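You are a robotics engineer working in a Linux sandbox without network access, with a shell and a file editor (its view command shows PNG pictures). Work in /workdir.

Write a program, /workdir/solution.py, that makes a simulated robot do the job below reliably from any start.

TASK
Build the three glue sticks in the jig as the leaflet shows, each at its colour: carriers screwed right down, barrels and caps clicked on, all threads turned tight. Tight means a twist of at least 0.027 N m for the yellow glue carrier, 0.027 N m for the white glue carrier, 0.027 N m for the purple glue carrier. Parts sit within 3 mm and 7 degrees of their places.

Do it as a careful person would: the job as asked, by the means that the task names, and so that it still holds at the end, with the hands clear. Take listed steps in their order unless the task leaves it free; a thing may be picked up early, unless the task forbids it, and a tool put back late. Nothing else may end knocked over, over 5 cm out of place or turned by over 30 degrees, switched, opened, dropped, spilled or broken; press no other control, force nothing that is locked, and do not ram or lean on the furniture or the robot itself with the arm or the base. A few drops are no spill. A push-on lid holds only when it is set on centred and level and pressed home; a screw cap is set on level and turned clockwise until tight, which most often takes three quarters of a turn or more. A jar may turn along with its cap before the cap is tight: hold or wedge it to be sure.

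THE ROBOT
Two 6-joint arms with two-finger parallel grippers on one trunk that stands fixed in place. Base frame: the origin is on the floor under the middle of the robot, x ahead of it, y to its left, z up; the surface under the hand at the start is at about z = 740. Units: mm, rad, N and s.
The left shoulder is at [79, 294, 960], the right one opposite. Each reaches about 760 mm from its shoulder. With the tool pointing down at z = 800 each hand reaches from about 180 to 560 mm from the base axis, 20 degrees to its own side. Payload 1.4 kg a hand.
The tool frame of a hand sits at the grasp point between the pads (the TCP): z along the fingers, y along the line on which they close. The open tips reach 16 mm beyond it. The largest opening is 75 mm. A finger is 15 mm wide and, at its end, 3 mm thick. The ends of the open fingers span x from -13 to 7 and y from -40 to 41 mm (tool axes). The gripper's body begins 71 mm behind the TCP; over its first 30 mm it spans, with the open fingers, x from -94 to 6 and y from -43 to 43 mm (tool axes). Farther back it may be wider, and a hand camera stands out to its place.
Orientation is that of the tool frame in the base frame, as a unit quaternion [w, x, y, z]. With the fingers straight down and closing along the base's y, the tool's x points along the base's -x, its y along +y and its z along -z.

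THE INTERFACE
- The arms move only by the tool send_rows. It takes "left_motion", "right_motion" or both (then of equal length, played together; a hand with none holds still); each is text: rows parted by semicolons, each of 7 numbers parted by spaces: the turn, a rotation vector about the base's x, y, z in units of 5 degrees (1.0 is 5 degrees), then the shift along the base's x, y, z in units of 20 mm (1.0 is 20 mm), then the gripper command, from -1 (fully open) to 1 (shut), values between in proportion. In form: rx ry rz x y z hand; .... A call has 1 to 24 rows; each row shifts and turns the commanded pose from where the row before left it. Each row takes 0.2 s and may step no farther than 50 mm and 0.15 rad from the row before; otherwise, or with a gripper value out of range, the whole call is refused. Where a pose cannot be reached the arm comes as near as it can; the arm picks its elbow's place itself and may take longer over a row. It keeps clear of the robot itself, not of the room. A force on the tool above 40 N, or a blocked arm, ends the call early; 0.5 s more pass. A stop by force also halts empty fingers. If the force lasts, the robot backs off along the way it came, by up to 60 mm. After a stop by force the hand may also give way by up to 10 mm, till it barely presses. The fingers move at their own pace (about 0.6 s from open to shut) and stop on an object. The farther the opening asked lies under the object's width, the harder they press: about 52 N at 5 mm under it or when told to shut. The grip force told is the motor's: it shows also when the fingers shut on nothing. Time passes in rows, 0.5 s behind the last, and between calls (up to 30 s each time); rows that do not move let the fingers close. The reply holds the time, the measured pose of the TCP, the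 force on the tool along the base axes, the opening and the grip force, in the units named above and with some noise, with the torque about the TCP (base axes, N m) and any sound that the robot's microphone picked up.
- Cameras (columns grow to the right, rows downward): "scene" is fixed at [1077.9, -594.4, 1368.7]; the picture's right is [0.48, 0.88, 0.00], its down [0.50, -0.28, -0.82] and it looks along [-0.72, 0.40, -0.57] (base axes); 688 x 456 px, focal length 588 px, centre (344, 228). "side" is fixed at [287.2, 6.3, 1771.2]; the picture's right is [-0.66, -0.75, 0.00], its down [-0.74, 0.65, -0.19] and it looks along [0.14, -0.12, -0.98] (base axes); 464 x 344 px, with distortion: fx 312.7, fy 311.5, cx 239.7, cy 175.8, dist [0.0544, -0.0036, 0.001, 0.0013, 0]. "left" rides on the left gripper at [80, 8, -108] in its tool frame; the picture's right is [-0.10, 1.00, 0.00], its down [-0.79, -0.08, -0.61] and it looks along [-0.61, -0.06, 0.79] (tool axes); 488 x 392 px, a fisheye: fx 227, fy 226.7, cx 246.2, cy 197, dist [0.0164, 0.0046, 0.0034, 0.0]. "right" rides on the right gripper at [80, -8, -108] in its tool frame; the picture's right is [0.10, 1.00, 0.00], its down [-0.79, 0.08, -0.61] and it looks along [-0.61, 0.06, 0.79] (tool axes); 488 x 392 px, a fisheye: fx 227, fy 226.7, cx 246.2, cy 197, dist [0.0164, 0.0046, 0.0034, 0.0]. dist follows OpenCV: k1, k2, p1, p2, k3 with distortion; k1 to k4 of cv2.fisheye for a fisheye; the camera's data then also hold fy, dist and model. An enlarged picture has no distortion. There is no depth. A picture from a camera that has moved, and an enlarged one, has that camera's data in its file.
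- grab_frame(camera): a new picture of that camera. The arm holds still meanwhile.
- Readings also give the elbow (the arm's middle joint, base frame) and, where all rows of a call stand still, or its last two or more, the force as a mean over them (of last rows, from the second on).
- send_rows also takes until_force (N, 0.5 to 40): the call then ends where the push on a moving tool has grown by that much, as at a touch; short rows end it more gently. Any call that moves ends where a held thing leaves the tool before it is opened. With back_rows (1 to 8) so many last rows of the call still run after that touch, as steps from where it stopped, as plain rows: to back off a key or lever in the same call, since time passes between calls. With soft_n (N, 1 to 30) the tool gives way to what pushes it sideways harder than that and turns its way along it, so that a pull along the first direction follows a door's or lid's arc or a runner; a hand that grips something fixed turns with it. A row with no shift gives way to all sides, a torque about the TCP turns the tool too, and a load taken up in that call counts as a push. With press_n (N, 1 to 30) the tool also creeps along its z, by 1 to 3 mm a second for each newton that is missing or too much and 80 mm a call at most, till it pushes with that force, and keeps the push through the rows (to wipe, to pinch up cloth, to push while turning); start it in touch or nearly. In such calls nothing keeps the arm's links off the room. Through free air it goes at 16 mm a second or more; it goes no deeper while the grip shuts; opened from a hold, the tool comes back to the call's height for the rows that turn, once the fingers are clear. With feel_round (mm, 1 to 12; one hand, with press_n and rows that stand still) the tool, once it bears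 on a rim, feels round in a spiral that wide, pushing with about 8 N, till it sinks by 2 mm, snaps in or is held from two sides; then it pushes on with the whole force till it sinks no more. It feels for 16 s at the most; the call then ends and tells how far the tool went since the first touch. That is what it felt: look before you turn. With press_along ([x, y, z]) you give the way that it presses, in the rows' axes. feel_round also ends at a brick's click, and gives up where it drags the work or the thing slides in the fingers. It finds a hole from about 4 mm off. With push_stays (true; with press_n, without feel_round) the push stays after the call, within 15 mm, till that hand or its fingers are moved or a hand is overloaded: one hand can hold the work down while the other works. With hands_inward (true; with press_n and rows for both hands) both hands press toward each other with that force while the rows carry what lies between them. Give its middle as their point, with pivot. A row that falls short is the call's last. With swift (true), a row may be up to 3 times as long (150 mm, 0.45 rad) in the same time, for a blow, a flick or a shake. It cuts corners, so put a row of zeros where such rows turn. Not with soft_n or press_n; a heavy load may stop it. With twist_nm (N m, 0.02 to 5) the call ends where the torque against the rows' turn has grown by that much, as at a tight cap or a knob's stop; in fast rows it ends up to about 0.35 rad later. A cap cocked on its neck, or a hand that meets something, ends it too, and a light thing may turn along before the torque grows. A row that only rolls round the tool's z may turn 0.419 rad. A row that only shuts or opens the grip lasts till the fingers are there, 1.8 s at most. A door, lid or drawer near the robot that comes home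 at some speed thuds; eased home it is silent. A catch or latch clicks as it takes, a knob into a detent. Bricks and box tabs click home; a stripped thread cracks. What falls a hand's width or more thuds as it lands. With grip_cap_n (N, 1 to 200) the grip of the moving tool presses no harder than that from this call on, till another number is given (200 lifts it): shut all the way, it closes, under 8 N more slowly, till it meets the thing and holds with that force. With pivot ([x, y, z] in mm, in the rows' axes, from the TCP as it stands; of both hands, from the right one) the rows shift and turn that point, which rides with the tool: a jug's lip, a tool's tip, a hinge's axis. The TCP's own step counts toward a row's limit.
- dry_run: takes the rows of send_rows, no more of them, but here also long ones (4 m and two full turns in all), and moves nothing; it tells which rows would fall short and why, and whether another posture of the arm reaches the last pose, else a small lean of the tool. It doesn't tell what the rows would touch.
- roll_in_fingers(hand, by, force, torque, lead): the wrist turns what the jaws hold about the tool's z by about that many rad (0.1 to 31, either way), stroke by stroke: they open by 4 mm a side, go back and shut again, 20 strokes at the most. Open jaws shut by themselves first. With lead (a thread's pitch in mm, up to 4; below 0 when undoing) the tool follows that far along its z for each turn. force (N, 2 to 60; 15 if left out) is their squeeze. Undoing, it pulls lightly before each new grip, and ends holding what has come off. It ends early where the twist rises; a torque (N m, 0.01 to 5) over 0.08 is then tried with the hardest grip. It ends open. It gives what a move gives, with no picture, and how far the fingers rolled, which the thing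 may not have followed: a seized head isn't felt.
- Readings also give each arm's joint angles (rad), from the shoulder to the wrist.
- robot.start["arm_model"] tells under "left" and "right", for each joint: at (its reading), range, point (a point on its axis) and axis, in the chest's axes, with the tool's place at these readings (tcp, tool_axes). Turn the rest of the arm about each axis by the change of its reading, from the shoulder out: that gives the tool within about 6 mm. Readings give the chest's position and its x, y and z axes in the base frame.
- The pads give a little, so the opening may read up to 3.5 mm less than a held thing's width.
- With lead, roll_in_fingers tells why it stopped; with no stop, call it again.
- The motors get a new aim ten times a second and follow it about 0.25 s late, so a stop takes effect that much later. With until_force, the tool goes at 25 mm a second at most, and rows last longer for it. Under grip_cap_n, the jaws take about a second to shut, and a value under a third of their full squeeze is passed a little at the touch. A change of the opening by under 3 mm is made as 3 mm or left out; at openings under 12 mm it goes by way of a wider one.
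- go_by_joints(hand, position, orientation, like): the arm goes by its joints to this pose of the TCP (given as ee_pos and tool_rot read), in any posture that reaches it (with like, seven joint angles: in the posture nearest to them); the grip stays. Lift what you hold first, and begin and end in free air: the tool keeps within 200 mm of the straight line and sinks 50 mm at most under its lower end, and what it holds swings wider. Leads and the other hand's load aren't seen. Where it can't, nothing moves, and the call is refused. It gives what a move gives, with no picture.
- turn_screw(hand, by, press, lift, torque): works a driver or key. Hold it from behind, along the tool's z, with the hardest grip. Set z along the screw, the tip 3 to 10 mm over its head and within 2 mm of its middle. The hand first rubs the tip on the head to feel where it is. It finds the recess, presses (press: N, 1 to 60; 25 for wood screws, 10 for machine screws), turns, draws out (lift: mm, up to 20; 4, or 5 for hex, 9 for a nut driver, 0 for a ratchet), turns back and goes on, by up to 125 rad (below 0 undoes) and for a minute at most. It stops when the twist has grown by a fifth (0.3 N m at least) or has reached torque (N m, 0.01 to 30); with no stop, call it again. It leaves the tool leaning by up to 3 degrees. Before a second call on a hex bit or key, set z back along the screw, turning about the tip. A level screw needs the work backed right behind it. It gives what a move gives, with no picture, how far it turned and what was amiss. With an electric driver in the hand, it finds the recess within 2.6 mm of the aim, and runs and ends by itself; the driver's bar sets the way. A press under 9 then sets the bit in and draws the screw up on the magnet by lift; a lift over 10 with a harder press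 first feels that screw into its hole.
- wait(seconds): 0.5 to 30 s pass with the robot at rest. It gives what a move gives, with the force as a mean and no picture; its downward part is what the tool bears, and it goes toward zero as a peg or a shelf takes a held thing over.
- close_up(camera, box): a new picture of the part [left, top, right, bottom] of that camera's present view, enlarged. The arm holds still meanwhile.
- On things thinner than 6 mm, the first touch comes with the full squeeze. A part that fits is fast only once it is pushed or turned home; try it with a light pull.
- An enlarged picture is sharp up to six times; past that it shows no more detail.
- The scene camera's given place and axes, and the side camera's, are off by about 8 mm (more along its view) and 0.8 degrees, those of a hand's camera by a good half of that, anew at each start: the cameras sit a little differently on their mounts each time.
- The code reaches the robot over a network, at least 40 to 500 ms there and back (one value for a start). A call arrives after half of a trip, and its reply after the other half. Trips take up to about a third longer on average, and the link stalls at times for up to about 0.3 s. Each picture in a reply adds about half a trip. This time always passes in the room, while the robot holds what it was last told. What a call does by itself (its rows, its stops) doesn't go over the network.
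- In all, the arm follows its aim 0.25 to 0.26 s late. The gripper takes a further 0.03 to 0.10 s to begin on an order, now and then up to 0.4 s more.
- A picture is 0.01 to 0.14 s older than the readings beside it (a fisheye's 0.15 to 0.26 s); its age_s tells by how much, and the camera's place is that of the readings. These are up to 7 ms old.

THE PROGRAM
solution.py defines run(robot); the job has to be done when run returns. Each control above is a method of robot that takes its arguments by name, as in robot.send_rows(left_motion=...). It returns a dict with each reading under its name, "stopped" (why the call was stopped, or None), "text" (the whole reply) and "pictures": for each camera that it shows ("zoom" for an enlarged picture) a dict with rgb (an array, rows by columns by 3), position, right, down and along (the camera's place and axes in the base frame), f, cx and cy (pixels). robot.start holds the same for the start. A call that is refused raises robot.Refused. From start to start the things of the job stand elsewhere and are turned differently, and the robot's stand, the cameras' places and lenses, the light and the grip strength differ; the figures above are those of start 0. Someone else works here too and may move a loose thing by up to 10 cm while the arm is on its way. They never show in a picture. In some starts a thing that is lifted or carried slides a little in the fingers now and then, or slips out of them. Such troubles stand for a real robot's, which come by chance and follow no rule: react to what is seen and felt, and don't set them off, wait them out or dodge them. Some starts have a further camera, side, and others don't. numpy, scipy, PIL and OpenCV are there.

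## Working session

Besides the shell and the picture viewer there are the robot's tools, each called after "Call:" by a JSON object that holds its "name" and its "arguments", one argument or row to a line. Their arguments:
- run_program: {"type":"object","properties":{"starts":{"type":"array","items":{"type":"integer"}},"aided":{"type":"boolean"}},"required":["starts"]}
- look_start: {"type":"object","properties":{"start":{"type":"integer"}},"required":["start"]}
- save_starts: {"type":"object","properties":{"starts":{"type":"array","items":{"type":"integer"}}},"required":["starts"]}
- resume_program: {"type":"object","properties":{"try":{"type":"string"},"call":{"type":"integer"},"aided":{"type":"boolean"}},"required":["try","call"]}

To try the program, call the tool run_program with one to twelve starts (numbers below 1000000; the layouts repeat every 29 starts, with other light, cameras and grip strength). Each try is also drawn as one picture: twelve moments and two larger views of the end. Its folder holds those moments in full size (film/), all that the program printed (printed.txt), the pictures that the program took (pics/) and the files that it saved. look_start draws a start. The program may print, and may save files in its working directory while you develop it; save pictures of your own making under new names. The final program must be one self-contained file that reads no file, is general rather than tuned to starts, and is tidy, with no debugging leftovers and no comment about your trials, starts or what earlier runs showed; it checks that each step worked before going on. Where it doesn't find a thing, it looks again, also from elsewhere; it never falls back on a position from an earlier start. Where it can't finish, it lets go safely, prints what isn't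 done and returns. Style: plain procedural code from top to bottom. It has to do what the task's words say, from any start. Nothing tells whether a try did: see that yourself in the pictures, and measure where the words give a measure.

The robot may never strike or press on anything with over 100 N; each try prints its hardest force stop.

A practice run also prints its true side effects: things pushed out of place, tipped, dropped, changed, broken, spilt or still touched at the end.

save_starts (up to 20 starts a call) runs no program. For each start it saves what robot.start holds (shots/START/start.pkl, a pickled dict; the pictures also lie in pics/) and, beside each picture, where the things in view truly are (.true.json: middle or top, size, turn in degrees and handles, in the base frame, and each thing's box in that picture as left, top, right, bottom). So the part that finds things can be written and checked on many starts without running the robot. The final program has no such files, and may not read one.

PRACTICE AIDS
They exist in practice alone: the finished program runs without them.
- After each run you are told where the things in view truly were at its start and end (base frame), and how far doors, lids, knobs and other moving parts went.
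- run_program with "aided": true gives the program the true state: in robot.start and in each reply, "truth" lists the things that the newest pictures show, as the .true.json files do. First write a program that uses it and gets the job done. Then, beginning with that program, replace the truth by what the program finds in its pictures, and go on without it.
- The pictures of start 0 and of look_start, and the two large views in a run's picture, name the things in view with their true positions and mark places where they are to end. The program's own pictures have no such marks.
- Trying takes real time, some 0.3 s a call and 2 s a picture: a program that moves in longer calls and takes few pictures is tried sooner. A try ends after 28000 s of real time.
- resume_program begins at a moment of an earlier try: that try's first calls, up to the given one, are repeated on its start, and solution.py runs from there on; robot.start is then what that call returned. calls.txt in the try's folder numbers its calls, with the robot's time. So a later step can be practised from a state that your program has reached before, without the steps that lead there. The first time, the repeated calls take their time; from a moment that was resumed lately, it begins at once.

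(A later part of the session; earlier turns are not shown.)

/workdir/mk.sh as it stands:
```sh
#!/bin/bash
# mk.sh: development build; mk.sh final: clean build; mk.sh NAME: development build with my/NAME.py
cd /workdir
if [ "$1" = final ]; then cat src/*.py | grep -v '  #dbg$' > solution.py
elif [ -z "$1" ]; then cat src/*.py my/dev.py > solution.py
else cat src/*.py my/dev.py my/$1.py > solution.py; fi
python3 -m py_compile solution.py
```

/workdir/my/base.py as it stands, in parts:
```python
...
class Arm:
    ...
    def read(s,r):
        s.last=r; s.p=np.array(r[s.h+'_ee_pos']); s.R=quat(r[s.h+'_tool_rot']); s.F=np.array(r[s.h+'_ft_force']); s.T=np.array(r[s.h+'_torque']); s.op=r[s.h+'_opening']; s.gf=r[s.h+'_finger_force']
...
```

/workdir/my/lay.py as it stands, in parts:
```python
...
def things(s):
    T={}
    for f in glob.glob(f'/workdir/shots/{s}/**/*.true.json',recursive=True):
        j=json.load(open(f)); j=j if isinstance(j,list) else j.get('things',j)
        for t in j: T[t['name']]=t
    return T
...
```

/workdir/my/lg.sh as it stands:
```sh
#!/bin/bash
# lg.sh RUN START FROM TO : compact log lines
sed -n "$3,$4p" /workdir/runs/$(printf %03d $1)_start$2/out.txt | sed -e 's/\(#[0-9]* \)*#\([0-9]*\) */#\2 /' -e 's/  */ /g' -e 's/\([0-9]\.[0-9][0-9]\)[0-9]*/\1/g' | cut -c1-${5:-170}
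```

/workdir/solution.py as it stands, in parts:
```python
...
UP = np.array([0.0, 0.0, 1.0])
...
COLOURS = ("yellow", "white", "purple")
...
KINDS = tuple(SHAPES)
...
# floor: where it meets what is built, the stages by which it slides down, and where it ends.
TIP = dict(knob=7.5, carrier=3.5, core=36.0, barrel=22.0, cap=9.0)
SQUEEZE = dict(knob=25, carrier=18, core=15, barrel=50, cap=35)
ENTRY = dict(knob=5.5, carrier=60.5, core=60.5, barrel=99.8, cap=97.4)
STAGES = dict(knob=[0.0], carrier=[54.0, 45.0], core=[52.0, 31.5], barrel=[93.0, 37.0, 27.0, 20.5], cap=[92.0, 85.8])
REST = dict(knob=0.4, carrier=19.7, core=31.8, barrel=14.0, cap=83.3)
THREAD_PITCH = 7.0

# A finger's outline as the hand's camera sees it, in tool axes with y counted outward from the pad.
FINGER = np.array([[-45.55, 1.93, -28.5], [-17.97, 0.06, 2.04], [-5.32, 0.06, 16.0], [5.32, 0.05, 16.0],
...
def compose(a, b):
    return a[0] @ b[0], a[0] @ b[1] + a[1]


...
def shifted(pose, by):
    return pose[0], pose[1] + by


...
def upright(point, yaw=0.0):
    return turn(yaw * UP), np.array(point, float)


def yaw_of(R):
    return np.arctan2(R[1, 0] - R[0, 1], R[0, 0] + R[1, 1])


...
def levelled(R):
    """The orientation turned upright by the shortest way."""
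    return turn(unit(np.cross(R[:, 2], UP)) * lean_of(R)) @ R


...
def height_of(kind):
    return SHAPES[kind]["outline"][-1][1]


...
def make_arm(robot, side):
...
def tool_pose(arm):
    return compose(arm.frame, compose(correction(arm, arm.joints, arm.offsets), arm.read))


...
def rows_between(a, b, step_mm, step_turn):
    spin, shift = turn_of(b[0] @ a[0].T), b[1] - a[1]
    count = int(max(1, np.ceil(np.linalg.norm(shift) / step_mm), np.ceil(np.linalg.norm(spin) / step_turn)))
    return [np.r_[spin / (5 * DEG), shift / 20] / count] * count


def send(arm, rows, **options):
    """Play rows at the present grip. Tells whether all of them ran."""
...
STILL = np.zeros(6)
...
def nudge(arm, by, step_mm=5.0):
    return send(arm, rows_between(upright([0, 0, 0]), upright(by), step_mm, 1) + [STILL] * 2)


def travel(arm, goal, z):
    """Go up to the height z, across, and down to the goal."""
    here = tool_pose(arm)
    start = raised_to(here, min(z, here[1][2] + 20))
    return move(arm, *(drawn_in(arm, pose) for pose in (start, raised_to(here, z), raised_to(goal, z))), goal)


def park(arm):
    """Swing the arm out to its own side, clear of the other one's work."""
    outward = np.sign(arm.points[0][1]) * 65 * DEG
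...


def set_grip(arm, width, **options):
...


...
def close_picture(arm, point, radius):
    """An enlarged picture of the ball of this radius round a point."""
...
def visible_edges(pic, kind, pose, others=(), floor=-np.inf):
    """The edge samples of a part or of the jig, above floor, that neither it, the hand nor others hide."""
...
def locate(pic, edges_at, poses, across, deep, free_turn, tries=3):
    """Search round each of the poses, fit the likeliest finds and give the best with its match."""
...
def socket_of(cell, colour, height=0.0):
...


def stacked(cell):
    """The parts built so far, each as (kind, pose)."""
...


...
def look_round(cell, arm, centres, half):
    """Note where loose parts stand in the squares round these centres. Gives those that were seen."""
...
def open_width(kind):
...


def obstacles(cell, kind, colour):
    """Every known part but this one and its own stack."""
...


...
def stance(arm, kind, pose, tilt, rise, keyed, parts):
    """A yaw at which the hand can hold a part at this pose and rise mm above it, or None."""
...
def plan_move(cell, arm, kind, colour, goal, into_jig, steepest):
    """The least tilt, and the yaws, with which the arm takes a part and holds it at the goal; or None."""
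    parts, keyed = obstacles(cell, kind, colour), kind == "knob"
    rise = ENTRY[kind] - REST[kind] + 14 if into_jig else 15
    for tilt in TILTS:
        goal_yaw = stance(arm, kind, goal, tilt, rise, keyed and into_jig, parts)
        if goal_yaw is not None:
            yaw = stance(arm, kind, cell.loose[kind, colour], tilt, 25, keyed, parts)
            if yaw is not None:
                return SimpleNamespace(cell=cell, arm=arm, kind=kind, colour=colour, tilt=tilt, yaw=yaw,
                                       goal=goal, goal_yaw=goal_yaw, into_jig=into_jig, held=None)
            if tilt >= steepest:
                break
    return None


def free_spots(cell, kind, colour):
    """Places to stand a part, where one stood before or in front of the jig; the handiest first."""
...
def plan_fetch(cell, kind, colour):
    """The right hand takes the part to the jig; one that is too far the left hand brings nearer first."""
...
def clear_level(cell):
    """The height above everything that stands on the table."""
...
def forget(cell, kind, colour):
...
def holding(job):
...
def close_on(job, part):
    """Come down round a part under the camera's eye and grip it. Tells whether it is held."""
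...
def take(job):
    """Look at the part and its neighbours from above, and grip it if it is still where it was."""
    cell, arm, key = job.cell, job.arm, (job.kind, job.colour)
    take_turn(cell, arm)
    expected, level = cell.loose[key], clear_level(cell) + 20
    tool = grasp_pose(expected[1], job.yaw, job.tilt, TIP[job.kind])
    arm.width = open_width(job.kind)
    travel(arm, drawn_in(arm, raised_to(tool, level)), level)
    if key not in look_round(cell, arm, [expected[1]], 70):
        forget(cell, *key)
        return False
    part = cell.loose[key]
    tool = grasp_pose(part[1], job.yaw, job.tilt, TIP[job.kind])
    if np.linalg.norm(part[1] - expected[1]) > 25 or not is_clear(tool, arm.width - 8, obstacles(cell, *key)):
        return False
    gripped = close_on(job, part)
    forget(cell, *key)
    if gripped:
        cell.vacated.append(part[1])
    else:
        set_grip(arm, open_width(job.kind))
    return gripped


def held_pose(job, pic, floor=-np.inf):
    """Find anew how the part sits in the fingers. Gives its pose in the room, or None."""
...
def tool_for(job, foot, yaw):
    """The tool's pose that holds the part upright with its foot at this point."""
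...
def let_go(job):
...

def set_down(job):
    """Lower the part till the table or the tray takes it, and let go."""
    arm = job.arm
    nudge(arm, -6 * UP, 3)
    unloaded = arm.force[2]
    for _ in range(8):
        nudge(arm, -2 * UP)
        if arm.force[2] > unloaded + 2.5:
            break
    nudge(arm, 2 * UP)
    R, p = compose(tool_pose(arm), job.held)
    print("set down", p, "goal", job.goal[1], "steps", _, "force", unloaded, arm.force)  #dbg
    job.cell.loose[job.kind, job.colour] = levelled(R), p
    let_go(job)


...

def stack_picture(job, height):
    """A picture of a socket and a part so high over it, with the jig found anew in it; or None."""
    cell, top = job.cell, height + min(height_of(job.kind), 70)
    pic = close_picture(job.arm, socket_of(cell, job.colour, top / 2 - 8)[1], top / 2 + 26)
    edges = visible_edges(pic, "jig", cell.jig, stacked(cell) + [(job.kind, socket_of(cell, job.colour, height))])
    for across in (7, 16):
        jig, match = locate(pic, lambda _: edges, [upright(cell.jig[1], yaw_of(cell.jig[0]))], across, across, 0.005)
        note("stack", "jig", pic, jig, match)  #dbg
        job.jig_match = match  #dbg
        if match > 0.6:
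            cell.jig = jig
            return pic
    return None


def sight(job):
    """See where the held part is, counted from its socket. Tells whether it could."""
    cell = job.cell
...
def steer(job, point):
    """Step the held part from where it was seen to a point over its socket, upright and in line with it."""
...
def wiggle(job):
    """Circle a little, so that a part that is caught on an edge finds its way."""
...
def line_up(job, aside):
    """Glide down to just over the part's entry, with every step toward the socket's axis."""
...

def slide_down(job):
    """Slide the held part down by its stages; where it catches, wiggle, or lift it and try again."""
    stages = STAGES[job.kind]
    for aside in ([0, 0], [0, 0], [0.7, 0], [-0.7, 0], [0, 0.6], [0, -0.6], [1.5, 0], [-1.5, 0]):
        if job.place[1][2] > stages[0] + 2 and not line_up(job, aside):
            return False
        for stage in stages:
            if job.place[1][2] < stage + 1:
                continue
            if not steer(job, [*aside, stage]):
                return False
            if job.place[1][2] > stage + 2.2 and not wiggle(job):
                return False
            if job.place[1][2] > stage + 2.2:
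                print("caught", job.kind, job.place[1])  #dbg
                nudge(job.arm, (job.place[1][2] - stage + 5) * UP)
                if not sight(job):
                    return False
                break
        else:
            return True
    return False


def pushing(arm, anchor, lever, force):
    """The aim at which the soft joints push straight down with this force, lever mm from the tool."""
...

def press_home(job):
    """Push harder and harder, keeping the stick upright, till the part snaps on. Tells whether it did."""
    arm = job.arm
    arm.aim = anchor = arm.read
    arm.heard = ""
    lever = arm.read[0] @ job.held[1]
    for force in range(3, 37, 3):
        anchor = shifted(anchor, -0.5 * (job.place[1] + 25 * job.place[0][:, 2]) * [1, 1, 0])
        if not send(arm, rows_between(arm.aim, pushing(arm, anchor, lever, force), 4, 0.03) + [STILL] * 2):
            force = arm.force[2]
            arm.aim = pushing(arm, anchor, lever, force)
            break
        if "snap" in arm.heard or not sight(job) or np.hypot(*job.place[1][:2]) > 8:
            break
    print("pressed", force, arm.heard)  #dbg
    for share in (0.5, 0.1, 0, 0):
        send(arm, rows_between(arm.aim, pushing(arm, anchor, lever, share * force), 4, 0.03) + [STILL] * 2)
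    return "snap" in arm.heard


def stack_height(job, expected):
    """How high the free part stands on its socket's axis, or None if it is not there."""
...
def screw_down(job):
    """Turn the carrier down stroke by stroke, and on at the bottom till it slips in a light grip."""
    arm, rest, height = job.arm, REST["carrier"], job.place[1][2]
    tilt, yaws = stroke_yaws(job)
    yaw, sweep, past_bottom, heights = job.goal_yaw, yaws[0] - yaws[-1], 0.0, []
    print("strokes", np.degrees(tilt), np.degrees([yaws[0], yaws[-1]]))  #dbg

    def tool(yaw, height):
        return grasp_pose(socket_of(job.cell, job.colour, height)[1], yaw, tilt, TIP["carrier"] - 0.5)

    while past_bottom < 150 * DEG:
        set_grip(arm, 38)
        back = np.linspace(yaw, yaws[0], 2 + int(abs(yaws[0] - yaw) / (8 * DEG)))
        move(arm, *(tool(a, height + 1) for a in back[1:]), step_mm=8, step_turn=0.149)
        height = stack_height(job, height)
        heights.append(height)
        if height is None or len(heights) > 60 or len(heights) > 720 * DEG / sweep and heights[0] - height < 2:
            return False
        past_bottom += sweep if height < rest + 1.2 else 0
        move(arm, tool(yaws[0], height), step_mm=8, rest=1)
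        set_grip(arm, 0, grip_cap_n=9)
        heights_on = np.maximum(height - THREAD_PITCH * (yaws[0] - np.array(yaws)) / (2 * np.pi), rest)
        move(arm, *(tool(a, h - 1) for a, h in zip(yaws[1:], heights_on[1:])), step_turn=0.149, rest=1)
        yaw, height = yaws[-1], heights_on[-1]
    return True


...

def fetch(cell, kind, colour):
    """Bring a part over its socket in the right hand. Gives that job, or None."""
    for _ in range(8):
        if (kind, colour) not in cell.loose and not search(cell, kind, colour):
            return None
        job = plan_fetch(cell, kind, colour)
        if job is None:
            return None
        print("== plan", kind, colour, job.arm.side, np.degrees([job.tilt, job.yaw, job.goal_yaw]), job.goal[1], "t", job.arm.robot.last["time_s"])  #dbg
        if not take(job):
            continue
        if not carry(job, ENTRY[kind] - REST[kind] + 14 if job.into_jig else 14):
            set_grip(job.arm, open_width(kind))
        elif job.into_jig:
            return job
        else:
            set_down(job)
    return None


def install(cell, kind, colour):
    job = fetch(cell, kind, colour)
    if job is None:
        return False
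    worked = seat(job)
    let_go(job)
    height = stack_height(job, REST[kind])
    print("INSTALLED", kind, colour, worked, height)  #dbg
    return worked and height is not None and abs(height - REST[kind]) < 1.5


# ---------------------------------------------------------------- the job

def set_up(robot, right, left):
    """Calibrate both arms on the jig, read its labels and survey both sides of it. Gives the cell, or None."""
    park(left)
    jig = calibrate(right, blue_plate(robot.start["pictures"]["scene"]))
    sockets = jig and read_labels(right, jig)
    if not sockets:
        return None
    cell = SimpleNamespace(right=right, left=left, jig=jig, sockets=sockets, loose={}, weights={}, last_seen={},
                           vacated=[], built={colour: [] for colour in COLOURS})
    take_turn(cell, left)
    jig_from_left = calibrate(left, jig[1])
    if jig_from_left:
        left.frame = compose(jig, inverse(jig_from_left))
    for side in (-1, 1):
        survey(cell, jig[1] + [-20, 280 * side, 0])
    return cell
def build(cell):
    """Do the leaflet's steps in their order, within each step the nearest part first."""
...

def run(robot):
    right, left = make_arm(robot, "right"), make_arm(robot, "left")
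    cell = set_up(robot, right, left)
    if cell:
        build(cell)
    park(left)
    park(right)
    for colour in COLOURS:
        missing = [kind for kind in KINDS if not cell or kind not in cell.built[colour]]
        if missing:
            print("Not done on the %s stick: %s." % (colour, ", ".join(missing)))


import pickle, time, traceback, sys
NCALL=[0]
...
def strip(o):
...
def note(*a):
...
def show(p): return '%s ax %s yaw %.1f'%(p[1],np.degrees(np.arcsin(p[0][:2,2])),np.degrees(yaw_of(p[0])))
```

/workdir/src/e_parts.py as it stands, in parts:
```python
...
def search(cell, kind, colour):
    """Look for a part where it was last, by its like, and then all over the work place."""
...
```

View /workdir/my/a.png

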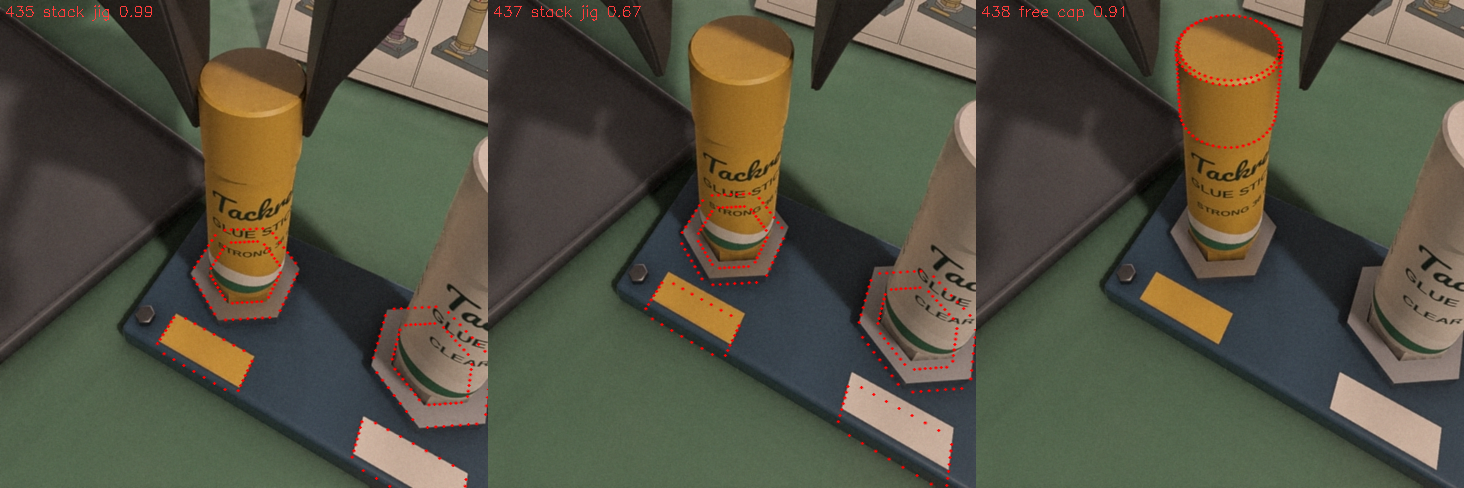

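```bash
cd /workdir && cat my/lay.py | head -20; cat > my/dist.py <<'E'
import re,glob,sys,numpy as np
sys.path.insert(0,'/workdir/my')
np.set_printoptions(precision=1,suppress=True)
vec=lambda s:np.array(s.split(),float)
for d in sorted(sum((glob.glob('/workdir/runs/%03d_start*'%int(r)) for r in sys.argv[1:]),[])):
    seen={}; out=[]; held=None; side=None
    for i,l in enumerate(open(d+'/out.txt')):
        if l.startswith('== plan'): kind,col,side=l.split()[2:5]; held=None
        if 'seen ' in l:
            for k,c,w,p in eval(l[l.index('['):]):
                if (k,c) in seen and np.hypot(*(np.array(p)-seen[k,c])[:2])>16: out.append('L%d MOVED %s %s %s->%s'%(i+1,k,c,seen[k,c][:2],p[:2]))
                seen[k,c]=np.array(p)
        if l.startswith('set down'): seen[kind,col]=vec(re.search(r'\[(.*?)\]',l)[1])
        m=re.search(r'(held|lifted) \[(.*?)\]',l)
        if m:
            h=vec(m[2])
            if held is not None and np.linalg.norm(h-held)>(3.5 if m[1]=='lifted' else 1.2): out.append('L%d slid %s %s %s'%(i+1,kind,m[1],h-held))
            held=h
    print(d.split('/')[-1],out)
E
python3 my/dist.py 26 28
```

```text
import json,glob,numpy as np
def things(s):
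    T={}
    for f in glob.glob(f'/workdir/shots/{s}/**/*.true.json',recursive=True):
        j=json.load(open(f)); j=j if isinstance(j,list) else j.get('things',j)
        for t in j: T[t['name']]=t
    return T
if __name__=='__main__':
    T=things(0)
    for k,t in T.items(): print(k,{a:b for a,b in t.items() if a not in('name','box')}) if 'white' in k or not any(c in k for c in('yellow','purple')) else 0
026_start0 []
026_start5 []
028_start1 []
028_start11 ['L105 slid carrier lifted [ 3.2 -0.1  2.2]', 'L297 slid barrel held [ 0.5 -0.  -1.1]', 'L348 slid barrel held [ 0.5 -0.  -1.2]', 'L349 slid barrel held [-0.6  0.   1.4]']
028_start13 ['L156 slid carrier held [-0.8  0.   1.1]', 'L196 slid core held [ 1.1 -0.  -0.8]', 'L243 slid core held [ 1.  -0.1 -0.7]', 'L386 slid cap held [1.2 0.1 0. ]']
028_start17 ['L170 slid core held [ 0.4 -0.1  3. ]', 'L265 slid barrel held [-0.7  0.1  1.3]', 'L269 slid barrel held [ 0.4 -0.1 -1.2]', 'L318 slid cap held [ 1.1 -0.1  2.1]']
028_start20 ['L203 slid core held [ 0.5 -0.2  1.3]', 'L288 slid barrel held [0.3 0.1 3. ]']
028_start3 []
028_start5 []
028_start8 ['L26 slid knob held [0.2 0.1 1.5]']
```

```bash
cd /workdir && cat > my/dist2.py <<'E'
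import re,glob,sys,numpy as np
sys.path.insert(0,'/workdir/my')
from lay import things
NAMES={'knob':'twist knob','carrier':'glue carrier','core':'glue core','barrel':'stick barrel','cap':'sample cap'}
for d in sorted(sum((glob.glob('/workdir/runs/%03d_start*'%int(r)) for r in sys.argv[1:]),[])):
    T=things(int(d.split('start')[1])%29); seen={}
    for l in open(d+'/out.txt'):
        if l.startswith('CHECK'): break
        if 'seen ' in l:
            for k,c,w,p in eval(l[l.index('['):]): seen[k,c]=np.array(p)
    e={k:np.hypot(*(p-np.array(T[k[1]+' '+NAMES[k[0]]]['middle']))[:2]) for k,p in seen.items() if k[1]+' '+NAMES[k[0]] in T}
    print(d.split('/')[-1],len(seen),len(e),'max %.0f'%max(e.values()),[(k,round(v)) for k,v in e.items() if v>18])
E
python3 my/dist2.py 26 28; my/lg.sh 28 17 164 172; my/lg.sh 28 20 284 290; cat runs/028_start17/printed.txt | head -5
```

```text
== plan core purple right [30. 34.71 1.15] [ 514.13 -290.89 784.64] t 960.9
#206 seen right [('core', 'purple', 76, [563.0, 49.0, 744.0])]
#207 gauge core [560.96 48.26 746.44] ax [-0.13 -0.51] yaw 0.0 0.98
#208 gauge core [562.09 49.86 746.65] ax [-0.25 -0.58] yaw 0.0 0.97
gripped core purple held [15.73 0. 47.33] ax [-28.88 -0.07] yaw -34.4 y 1.20 opening 23.4
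#209 lifted [16.03 0.3 45.2 ] ax [-28.52 -0.36] yaw -33.3 0.98
#211 sight [-0.68 -0.46 72.15] lean [0.34 0.13] yaw 26.9 m 0.98 0.97 held [16.4 0.21 48.18] F [-0.1 -0.4 0.5]
#213 sight [-0.12 -0.32 68.36] lean [0.49 0.25] yaw 26.8 m 0.94 1.00 held [16.48 0.21 48.18] F [-3.3 -0.3 -0.8]
#215 sight [ 1.02 -0.15 66.78] lean [0.38 0.25] yaw 26.8 m 0.94 0.96 held [16.46 0.22 48.16] F [-1. -0.6 -0.6]
#359 sight [ 1.09 1.35 40.03] lean [0.73 0.15] yaw -13.1 m 1.00 0.90 held [ 7.36 -0.25 38.59] F [-1.1 -1.4 1. ]
#361 sight [ 1.79 0.68 39.41] lean [0.67 0.17] yaw -13.1 m 1.00 0.86 held [ 7.35 -0.25 38.72] F [-2.6 -1.8 0.4]
caught barrel [ 1.79 0.68 39.41]
#363 sight [-0.39 1.11 42.91] lean [1.15 0.48] yaw -13.1 m 0.99 0.89 held [ 7.3 -0.23 38.94] F [ 0.5 -0.3 -1.6]
#365 sight [-0.52 0.87 35.48] lean [ 0.08 -0.39] yaw -13.1 m 1.00 0.91 held [ 7.58 -0.14 41.94] F [ 1.8 0. -0.1]
#367 sight [ 0.41 0.88 28.55] lean [-0.09 -0.52] yaw -13.0 m 1.00 0.90 held [ 7.53 -0.16 41.9 ] F [-2.2 -0.8 0.1]
#369 sight [ 0.46 -0.06 21.11] lean [-0.25 -0.64] yaw -13.0 m 0.99 0.84 held [ 7.64 -0.16 41.79] F [0.6 0.7 0.7]Traceback (most recent call last):
  File "/workdir/my/dist2.py", line 11, in <module>
    e={k:np.hypot(*(p-np.array(T[k[1]+' '+NAMES[k[0]]]['middle']))[:2]) for k,p in seen.items() if k[1]+' '+NAMES[k[0]] in T}
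                               ~~~~~~~~~~~~~~~~~~~~~~~^^^^^^^^^^
KeyError: 'middle'
```

```bash
cd /workdir && python3 my/lay.py | head -3 | cut -c1-300; sed -i "s/\['middle'\]/.get('middle_mm') or list(T[k[1]+' '+NAMES[k[0]]].values())[1]/" my/dist2.py; python3 my/dist2.py 26 28; python3 - <<'E'
import glob,re
for d in sorted(glob.glob('/workdir/runs/028_start*')):
    L=open(d+'/out.txt').read().split('\n')
    for i,l in enumerate(L):
        if l.startswith('caught') and 'knob' not in l or (l.startswith('caught') and 'start8' in d): print(d[-7:],i+1,l)
E
```

```text
white twist knob {'centre': [449.0, 8.0, 774.0], 'size': [27.0, 31.0, 61.0], 'yaw': -111.0, 'tilt': 0, 'foot_top_z': [744.0, 805.0]}
white glue core {'centre': [578.0, 118.0, 778.0], 'size': [24.0, 24.0, 68.0], 'yaw': -111.0, 'tilt': 0, 'foot_top_z': [744.0, 812.0]}
white glue carrier {'centre': [401.0, 107.0, 750.0], 'size': [25.0, 25.0, 12.0], 'yaw': -111.0, 'tilt': 0, 'foot_top_z': [744.0, 756.0]}
026_start0 15 15 max 9 []
026_start5 15 15 max 9 []
028_start1 15 15 max 8 []
028_start11 15 15 max 8 []
028_start13 15 15 max 8 []
028_start17 15 15 max 19 [(('barrel', 'purple'), 19), (('barrel', 'yellow'), 19), (('cap', 'yellow'), 19)]
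028_start20 15 15 max 9 []
028_start3 15 15 max 11 []
028_start5 15 15 max 10 []
028_start8 15 15 max 5 []
_start1 282 caught barrel [ 0.37  1.19 39.54]
_start1 287 caught barrel [ 1.47 -0.15 30.41]
start11 299 caught barrel [ 0.18 -1.09 39.5 ]
start20 286 caught barrel [ 1.79  0.68 39.41]
_start8 68 caught knob [ 0.25 -0.44  2.84]
_start8 232 caught core [ 1.89  0.7  34.85]
_start8 453 caught cap [ 1.89 -0.49 95.04]
```

```bash
cd /workdir && cat > my/ed.py <<'E'
import re
def sub(f,a,b):
    f='/workdir/src/'+[n for n in sorted(__import__('os').listdir('/workdir/src')) if n[0]==f][0]
    s=open(f).read(); assert s.count(a)==1,(f,s.count(a),a); open(f,'w').write(s.replace(a,b))
def func(f,name,new):
    f='/workdir/src/'+[n for n in sorted(__import__('os').listdir('/workdir/src')) if n[0]==f][0]
    s=open(f).read(); m=re.search(r'^def %s\(.*?(?=^\n\n|\Z)'%name,s,re.S|re.M); assert m,name
    open(f,'w').write(s[:m.start()]+new.strip('\n')+'\n'+s[m.end():])
E
python3 - <<'E'
import sys; sys.path.insert(0,'my')
from ed import *
sub('a',"TIP = dict(knob=7.5,","TIP = dict(knob=8.0,")
sub('a',"STAGES = dict(knob=[0.0],","STAGES = dict(knob=[1.2],")
sub('a',"THREAD_PITCH = 7.0\n","THREAD_PITCH = 7.0\nHARDEST_PUSH = 33.0\n")
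func('f','carry','''
def lift(job):
    """Lift the part a little and see how it sits. Tells whether it is held as it should be."""
    arm, half = job.arm, height_of(job.kind) / 2
    nudge(arm, 20 * UP, 7)
    middle = compose(tool_pose(arm), job.held)[1] + half * UP
    return holding(job) and held_pose(job, close_picture(arm, middle, max(half, 16) + 14)) is not None


def carry(job, height):
    """Bring the part so high over its goal. Tells whether it is still held."""
    print("lifted", show(job.held), "%.2f" % job.match)  #dbg
    goal = tool_for(job, job.goal[1] + height * UP, job.goal_yaw)
    if not travel(job.arm, goal, goal[1][2] + clear_level(job.cell) - job.goal[1][2] - height):
        send(job.arm, [STILL] * 4)
    return holding(job)
''')
func('f','set_down','''
def set_down(job, height):
    """Lower the part from about this height till the table or the tray takes it, and let go."""
    arm = job.arm
    nudge(arm, (8 - height) * UP, 3)
    unloaded = arm.force[2]
    for _ in range(9):
        nudge(arm, -2 * UP)
        if arm.force[2] > unloaded + 2.5:
            break
    nudge(arm, 2 * UP)
    R, p = compose(tool_pose(arm), job.held)
    print("set down", p, "goal", job.goal[1], "steps", _, "force", unloaded, arm.force)  #dbg
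    job.cell.loose[job.kind, job.colour] = levelled(R), p
    let_go(job)


def note_loss(job):
    """Open the empty hand, and note where the part left it."""
    print("!! lost", job.kind, job.colour, tool_pose(job.arm)[1], job.arm.opening)  #dbg
    job.cell.last_seen[job.kind, job.colour] = tool_pose(job.arm)[1]
    set_grip(job.arm, open_width(job.kind))


def put_aside(job):
    """Draw the held part off its stick and stand it on a free spot."""
    cell, arm, kind = job.cell, job.arm, job.kind
    print("!! put aside", kind, job.colour)  #dbg
    foot = compose(tool_pose(arm), job.held)[1]
    nudge(arm, max(socket_of(cell, job.colour, ENTRY[kind] + 10)[1][2] - foot[2], 0) * UP)
    for spot in free_spots(cell, kind, job.colour):
        yaw = stance(arm, kind, upright(spot), job.tilt, 15, False, obstacles(cell, kind, job.colour))
        if yaw is not None:
            job.goal, job.goal_yaw = upright(spot), yaw
            return set_down(job, 14) if carry(job, 14) else note_loss(job)
    return note_loss(job)
''')
sub('f','''    if gripped:
        cell.vacated.append(part[1])
    else:
        set_grip(arm, open_width(job.kind))
    return gripped
''','''    if not gripped:
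        print("!! not gripped")  #dbg
        set_grip(arm, open_width(job.kind))
    return gripped
''')
sub('f','''    gripped = close_on(job, part)
    forget(cell, *key)
''','''    gripped = close_on(job, part)
    forget(cell, *key)
    cell.vacated.append(part[1])
''')
sub('f','''    if key not in look_round(cell, arm, [expected[1]], 70):
''','''    if key not in look_round(cell, arm, [expected[1]], 70):
        print("!! gone", key)  #dbg
''')
func('g','stack_picture','''
def stack_picture(job, height):
    """A picture of a socket and a part so high over it, with the jig found anew in it; or None."""
    cell, top = job.cell, height + min(height_of(job.kind), 70)
    pic = close_picture(job.arm, socket_of(cell, job.colour, top / 2 - 8)[1], top / 2 + 26)
    edges = visible_edges(pic, "jig", cell.jig, stacked(cell) + [(job.kind, socket_of(cell, job.colour, height))])
    guess = upright(cell.jig[1], yaw_of(cell.jig[0]))
    jig, match = locate(pic, lambda _: edges, [guess], 7, 7, 0.005)
    if match < 0.82:
        jig, match = max((jig, match), locate(pic, lambda _: edges, [guess], 16, 16, 0.005, 7), key=lambda find: find[1])
    note("stack", "jig", pic, jig, match)  #dbg
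    job.jig_match = match  #dbg
    if match < 0.6:
        return None
    cell.jig = jig
    return pic
''')
func('g','slide_down','''
def slide_to(job, point):
    """Lower the held part to a point, with a second step and a wiggle if it stays short. Tells whether it is seen."""
    for step in (steer, steer, wiggle):
        if job.place[1][2] > point[2] + 2.2 and not step(job, point):
            return False
    return True


def slide_down(job):
    """Slide the held part down by its stages; where it catches, lift it and try again."""
    stages = STAGES[job.kind]
    for aside in ([0, 0], [0, 0], [0.7, 0], [-0.7, 0], [0, 0.6], [0, -0.6], [1.5, 0], [-1.5, 0]):
        if not sight(job) or job.place[1][2] > stages[0] + 2.2 and not line_up(job, aside):
            return False
        for stage in stages:
            if not slide_to(job, [*aside, stage]):
                return False
            if job.place[1][2] > stage + 2.2:
                print("caught", job.kind, job.place[1])  #dbg
                nudge(job.arm, (job.place[1][2] - stage + 5) * UP)
                break
        else:
            return True
    return False
''')
func('g','slide_to','''
def slide_to(job, point):
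    """Lower the held part to a point; if it stays short, step again and wiggle. Tells whether it is still seen."""
    for attempt in range(3):
        if job.place[1][2] < point[2] + 2.2:
            break
        blocked = attempt == 2 or attempt == 1 and job.arm.force[2] > 3
        if not (wiggle(job) if blocked else steer(job, point)):
            return False
        if blocked:
            break
    return True
''')
func('g','press_home','''
def press_home(job):
    """Push harder and harder, keeping the stick upright. Tells whether the part snapped or took the hardest push."""
    arm = job.arm
    arm.aim = anchor = arm.read
    arm.heard, home = "", False
    lever = arm.read[0] @ job.held[1]
    for force in range(3, 46, 3):
        anchor = shifted(anchor, -0.5 * (job.place[1] + 25 * job.place[0][:, 2]) * [1, 1, 0])
        ran = send(arm, rows_between(arm.aim, pushing(arm, anchor, lever, force), 4, 0.03) + [STILL] * 4)
        home = "snap" in arm.heard or arm.force[2] > HARDEST_PUSH or not ran and force > 25
        if home or not ran or not sight(job) or np.hypot(*job.place[1][:2]) > 8:
            break
    print("pressed", force, arm.force[2], arm.heard)  #dbg
    if not ran:
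        force = arm.force[2]
        arm.aim = pushing(arm, anchor, lever, force)
    for share in (0.5, 0.1, 0, 0):
        send(arm, rows_between(arm.aim, pushing(arm, anchor, lever, share * force), 4, 0.03) + [STILL] * 2)
    return home
''')
func('g','seat','''
def grip_again(job, height):
    """Grip the part where it stands so high on its stick. Tells whether it is held."""
    print("!! grip again", job.kind, job.colour, height)  #dbg
    job.yaw = job.goal_yaw
    set_grip(job.arm, open_width(job.kind))
    return close_on(job, socket_of(job.cell, job.colour, height))
''')
func('g','fetch','''
def fetch(cell, kind, colour):
    """Bring a part over its socket in the right hand. Gives that job, or None."""
    for _ in range(8):
        if (kind, colour) not in cell.loose and not search(cell, kind, colour):
            return None
        job = plan_fetch(cell, kind, colour)
        if job is None:
            print("!! no plan")  #dbg
            return None
        print("== plan", kind, colour, job.arm.side, np.degrees([job.tilt, job.yaw, job.goal_yaw]), job.goal[1], "t", job.arm.robot.last["time_s"])  #dbg
        if not take(job):
            continue
        if not lift(job) and holding(job):
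            print("!! unseen in hand")  #dbg
            set_down(job, 20)
        elif not holding(job) or not carry(job, ENTRY[kind] - REST[kind] + 14 if job.into_jig else 14):
            note_loss(job)
        elif job.into_jig:
            return job
        else:
            set_down(job, 14)
    return None
''')
func('g','install','''
def install(cell, kind, colour):
    """Fetch a part and fit it, with a fresh grip after each failure. Tells whether it sits fast at its end."""
    job = None
    for attempt in range(5):
        job = job or fetch(cell, kind, colour)
        if job is None:
            return False
        down = slide_down(job)
        if not down and holding(job):
            job = put_aside(job)
            continue
        if kind == "carrier":
            fast = screw_down(job)
        else:
            fast = kind in ("knob", "core") or down and press_home(job)
        let_go(job)
        height = stack_height(job, job.place[1][2])
        print("INSTALLED", kind, colour, fast, height)  #dbg
        if height is None:
            job = note_loss(job)
        elif fast and abs(height - REST[kind]) < 1.2:
            return True
        elif attempt == 4 or not grip_again(job, height):
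            set_grip(job.arm, open_width(kind))
            break
    return False
''')
func('g','run','''
def run(robot):
    right, left = make_arm(robot, "right"), make_arm(robot, "left")
    cell = set_up(robot, right, left)
    if cell:
        build(cell)
        build(cell)
    park(left)
    park(right)
    for colour in COLOURS:
        missing = [kind for kind in KINDS if not cell or kind not in cell.built[colour]]
        if missing:
            print("Not done on the %s stick: %s." % (colour, ", ".join(missing)))
''')
sub('f','''goal=goal, goal_yaw=goal_yaw, into_jig=into_jig, held=None)''','''goal=goal, goal_yaw=goal_yaw, into_jig=into_jig, held=None,
                                       place=upright(ENTRY[kind] * UP))''')
sub('g','''        yaw, height = yaws[-1], heights_on[-1]
    return True''','''        yaw, height = yaws[-1], heights_on[-1]
        job.place = upright(height * UP)
    return True''')
sub('g',"""    arm, rest, height = job.arm, REST["carrier"], job.place[1][2]""","""    arm, rest, height = job.arm, REST["carrier"], min(job.place[1][2], STAGES["carrier"][-1] + 2)""")
E
./mk.sh; grep -n "def seat\|def grip_again\|def slide_to" solution.py
```

```text
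1074:def slide_to(job, point):
1201:def grip_again(job, height):
```

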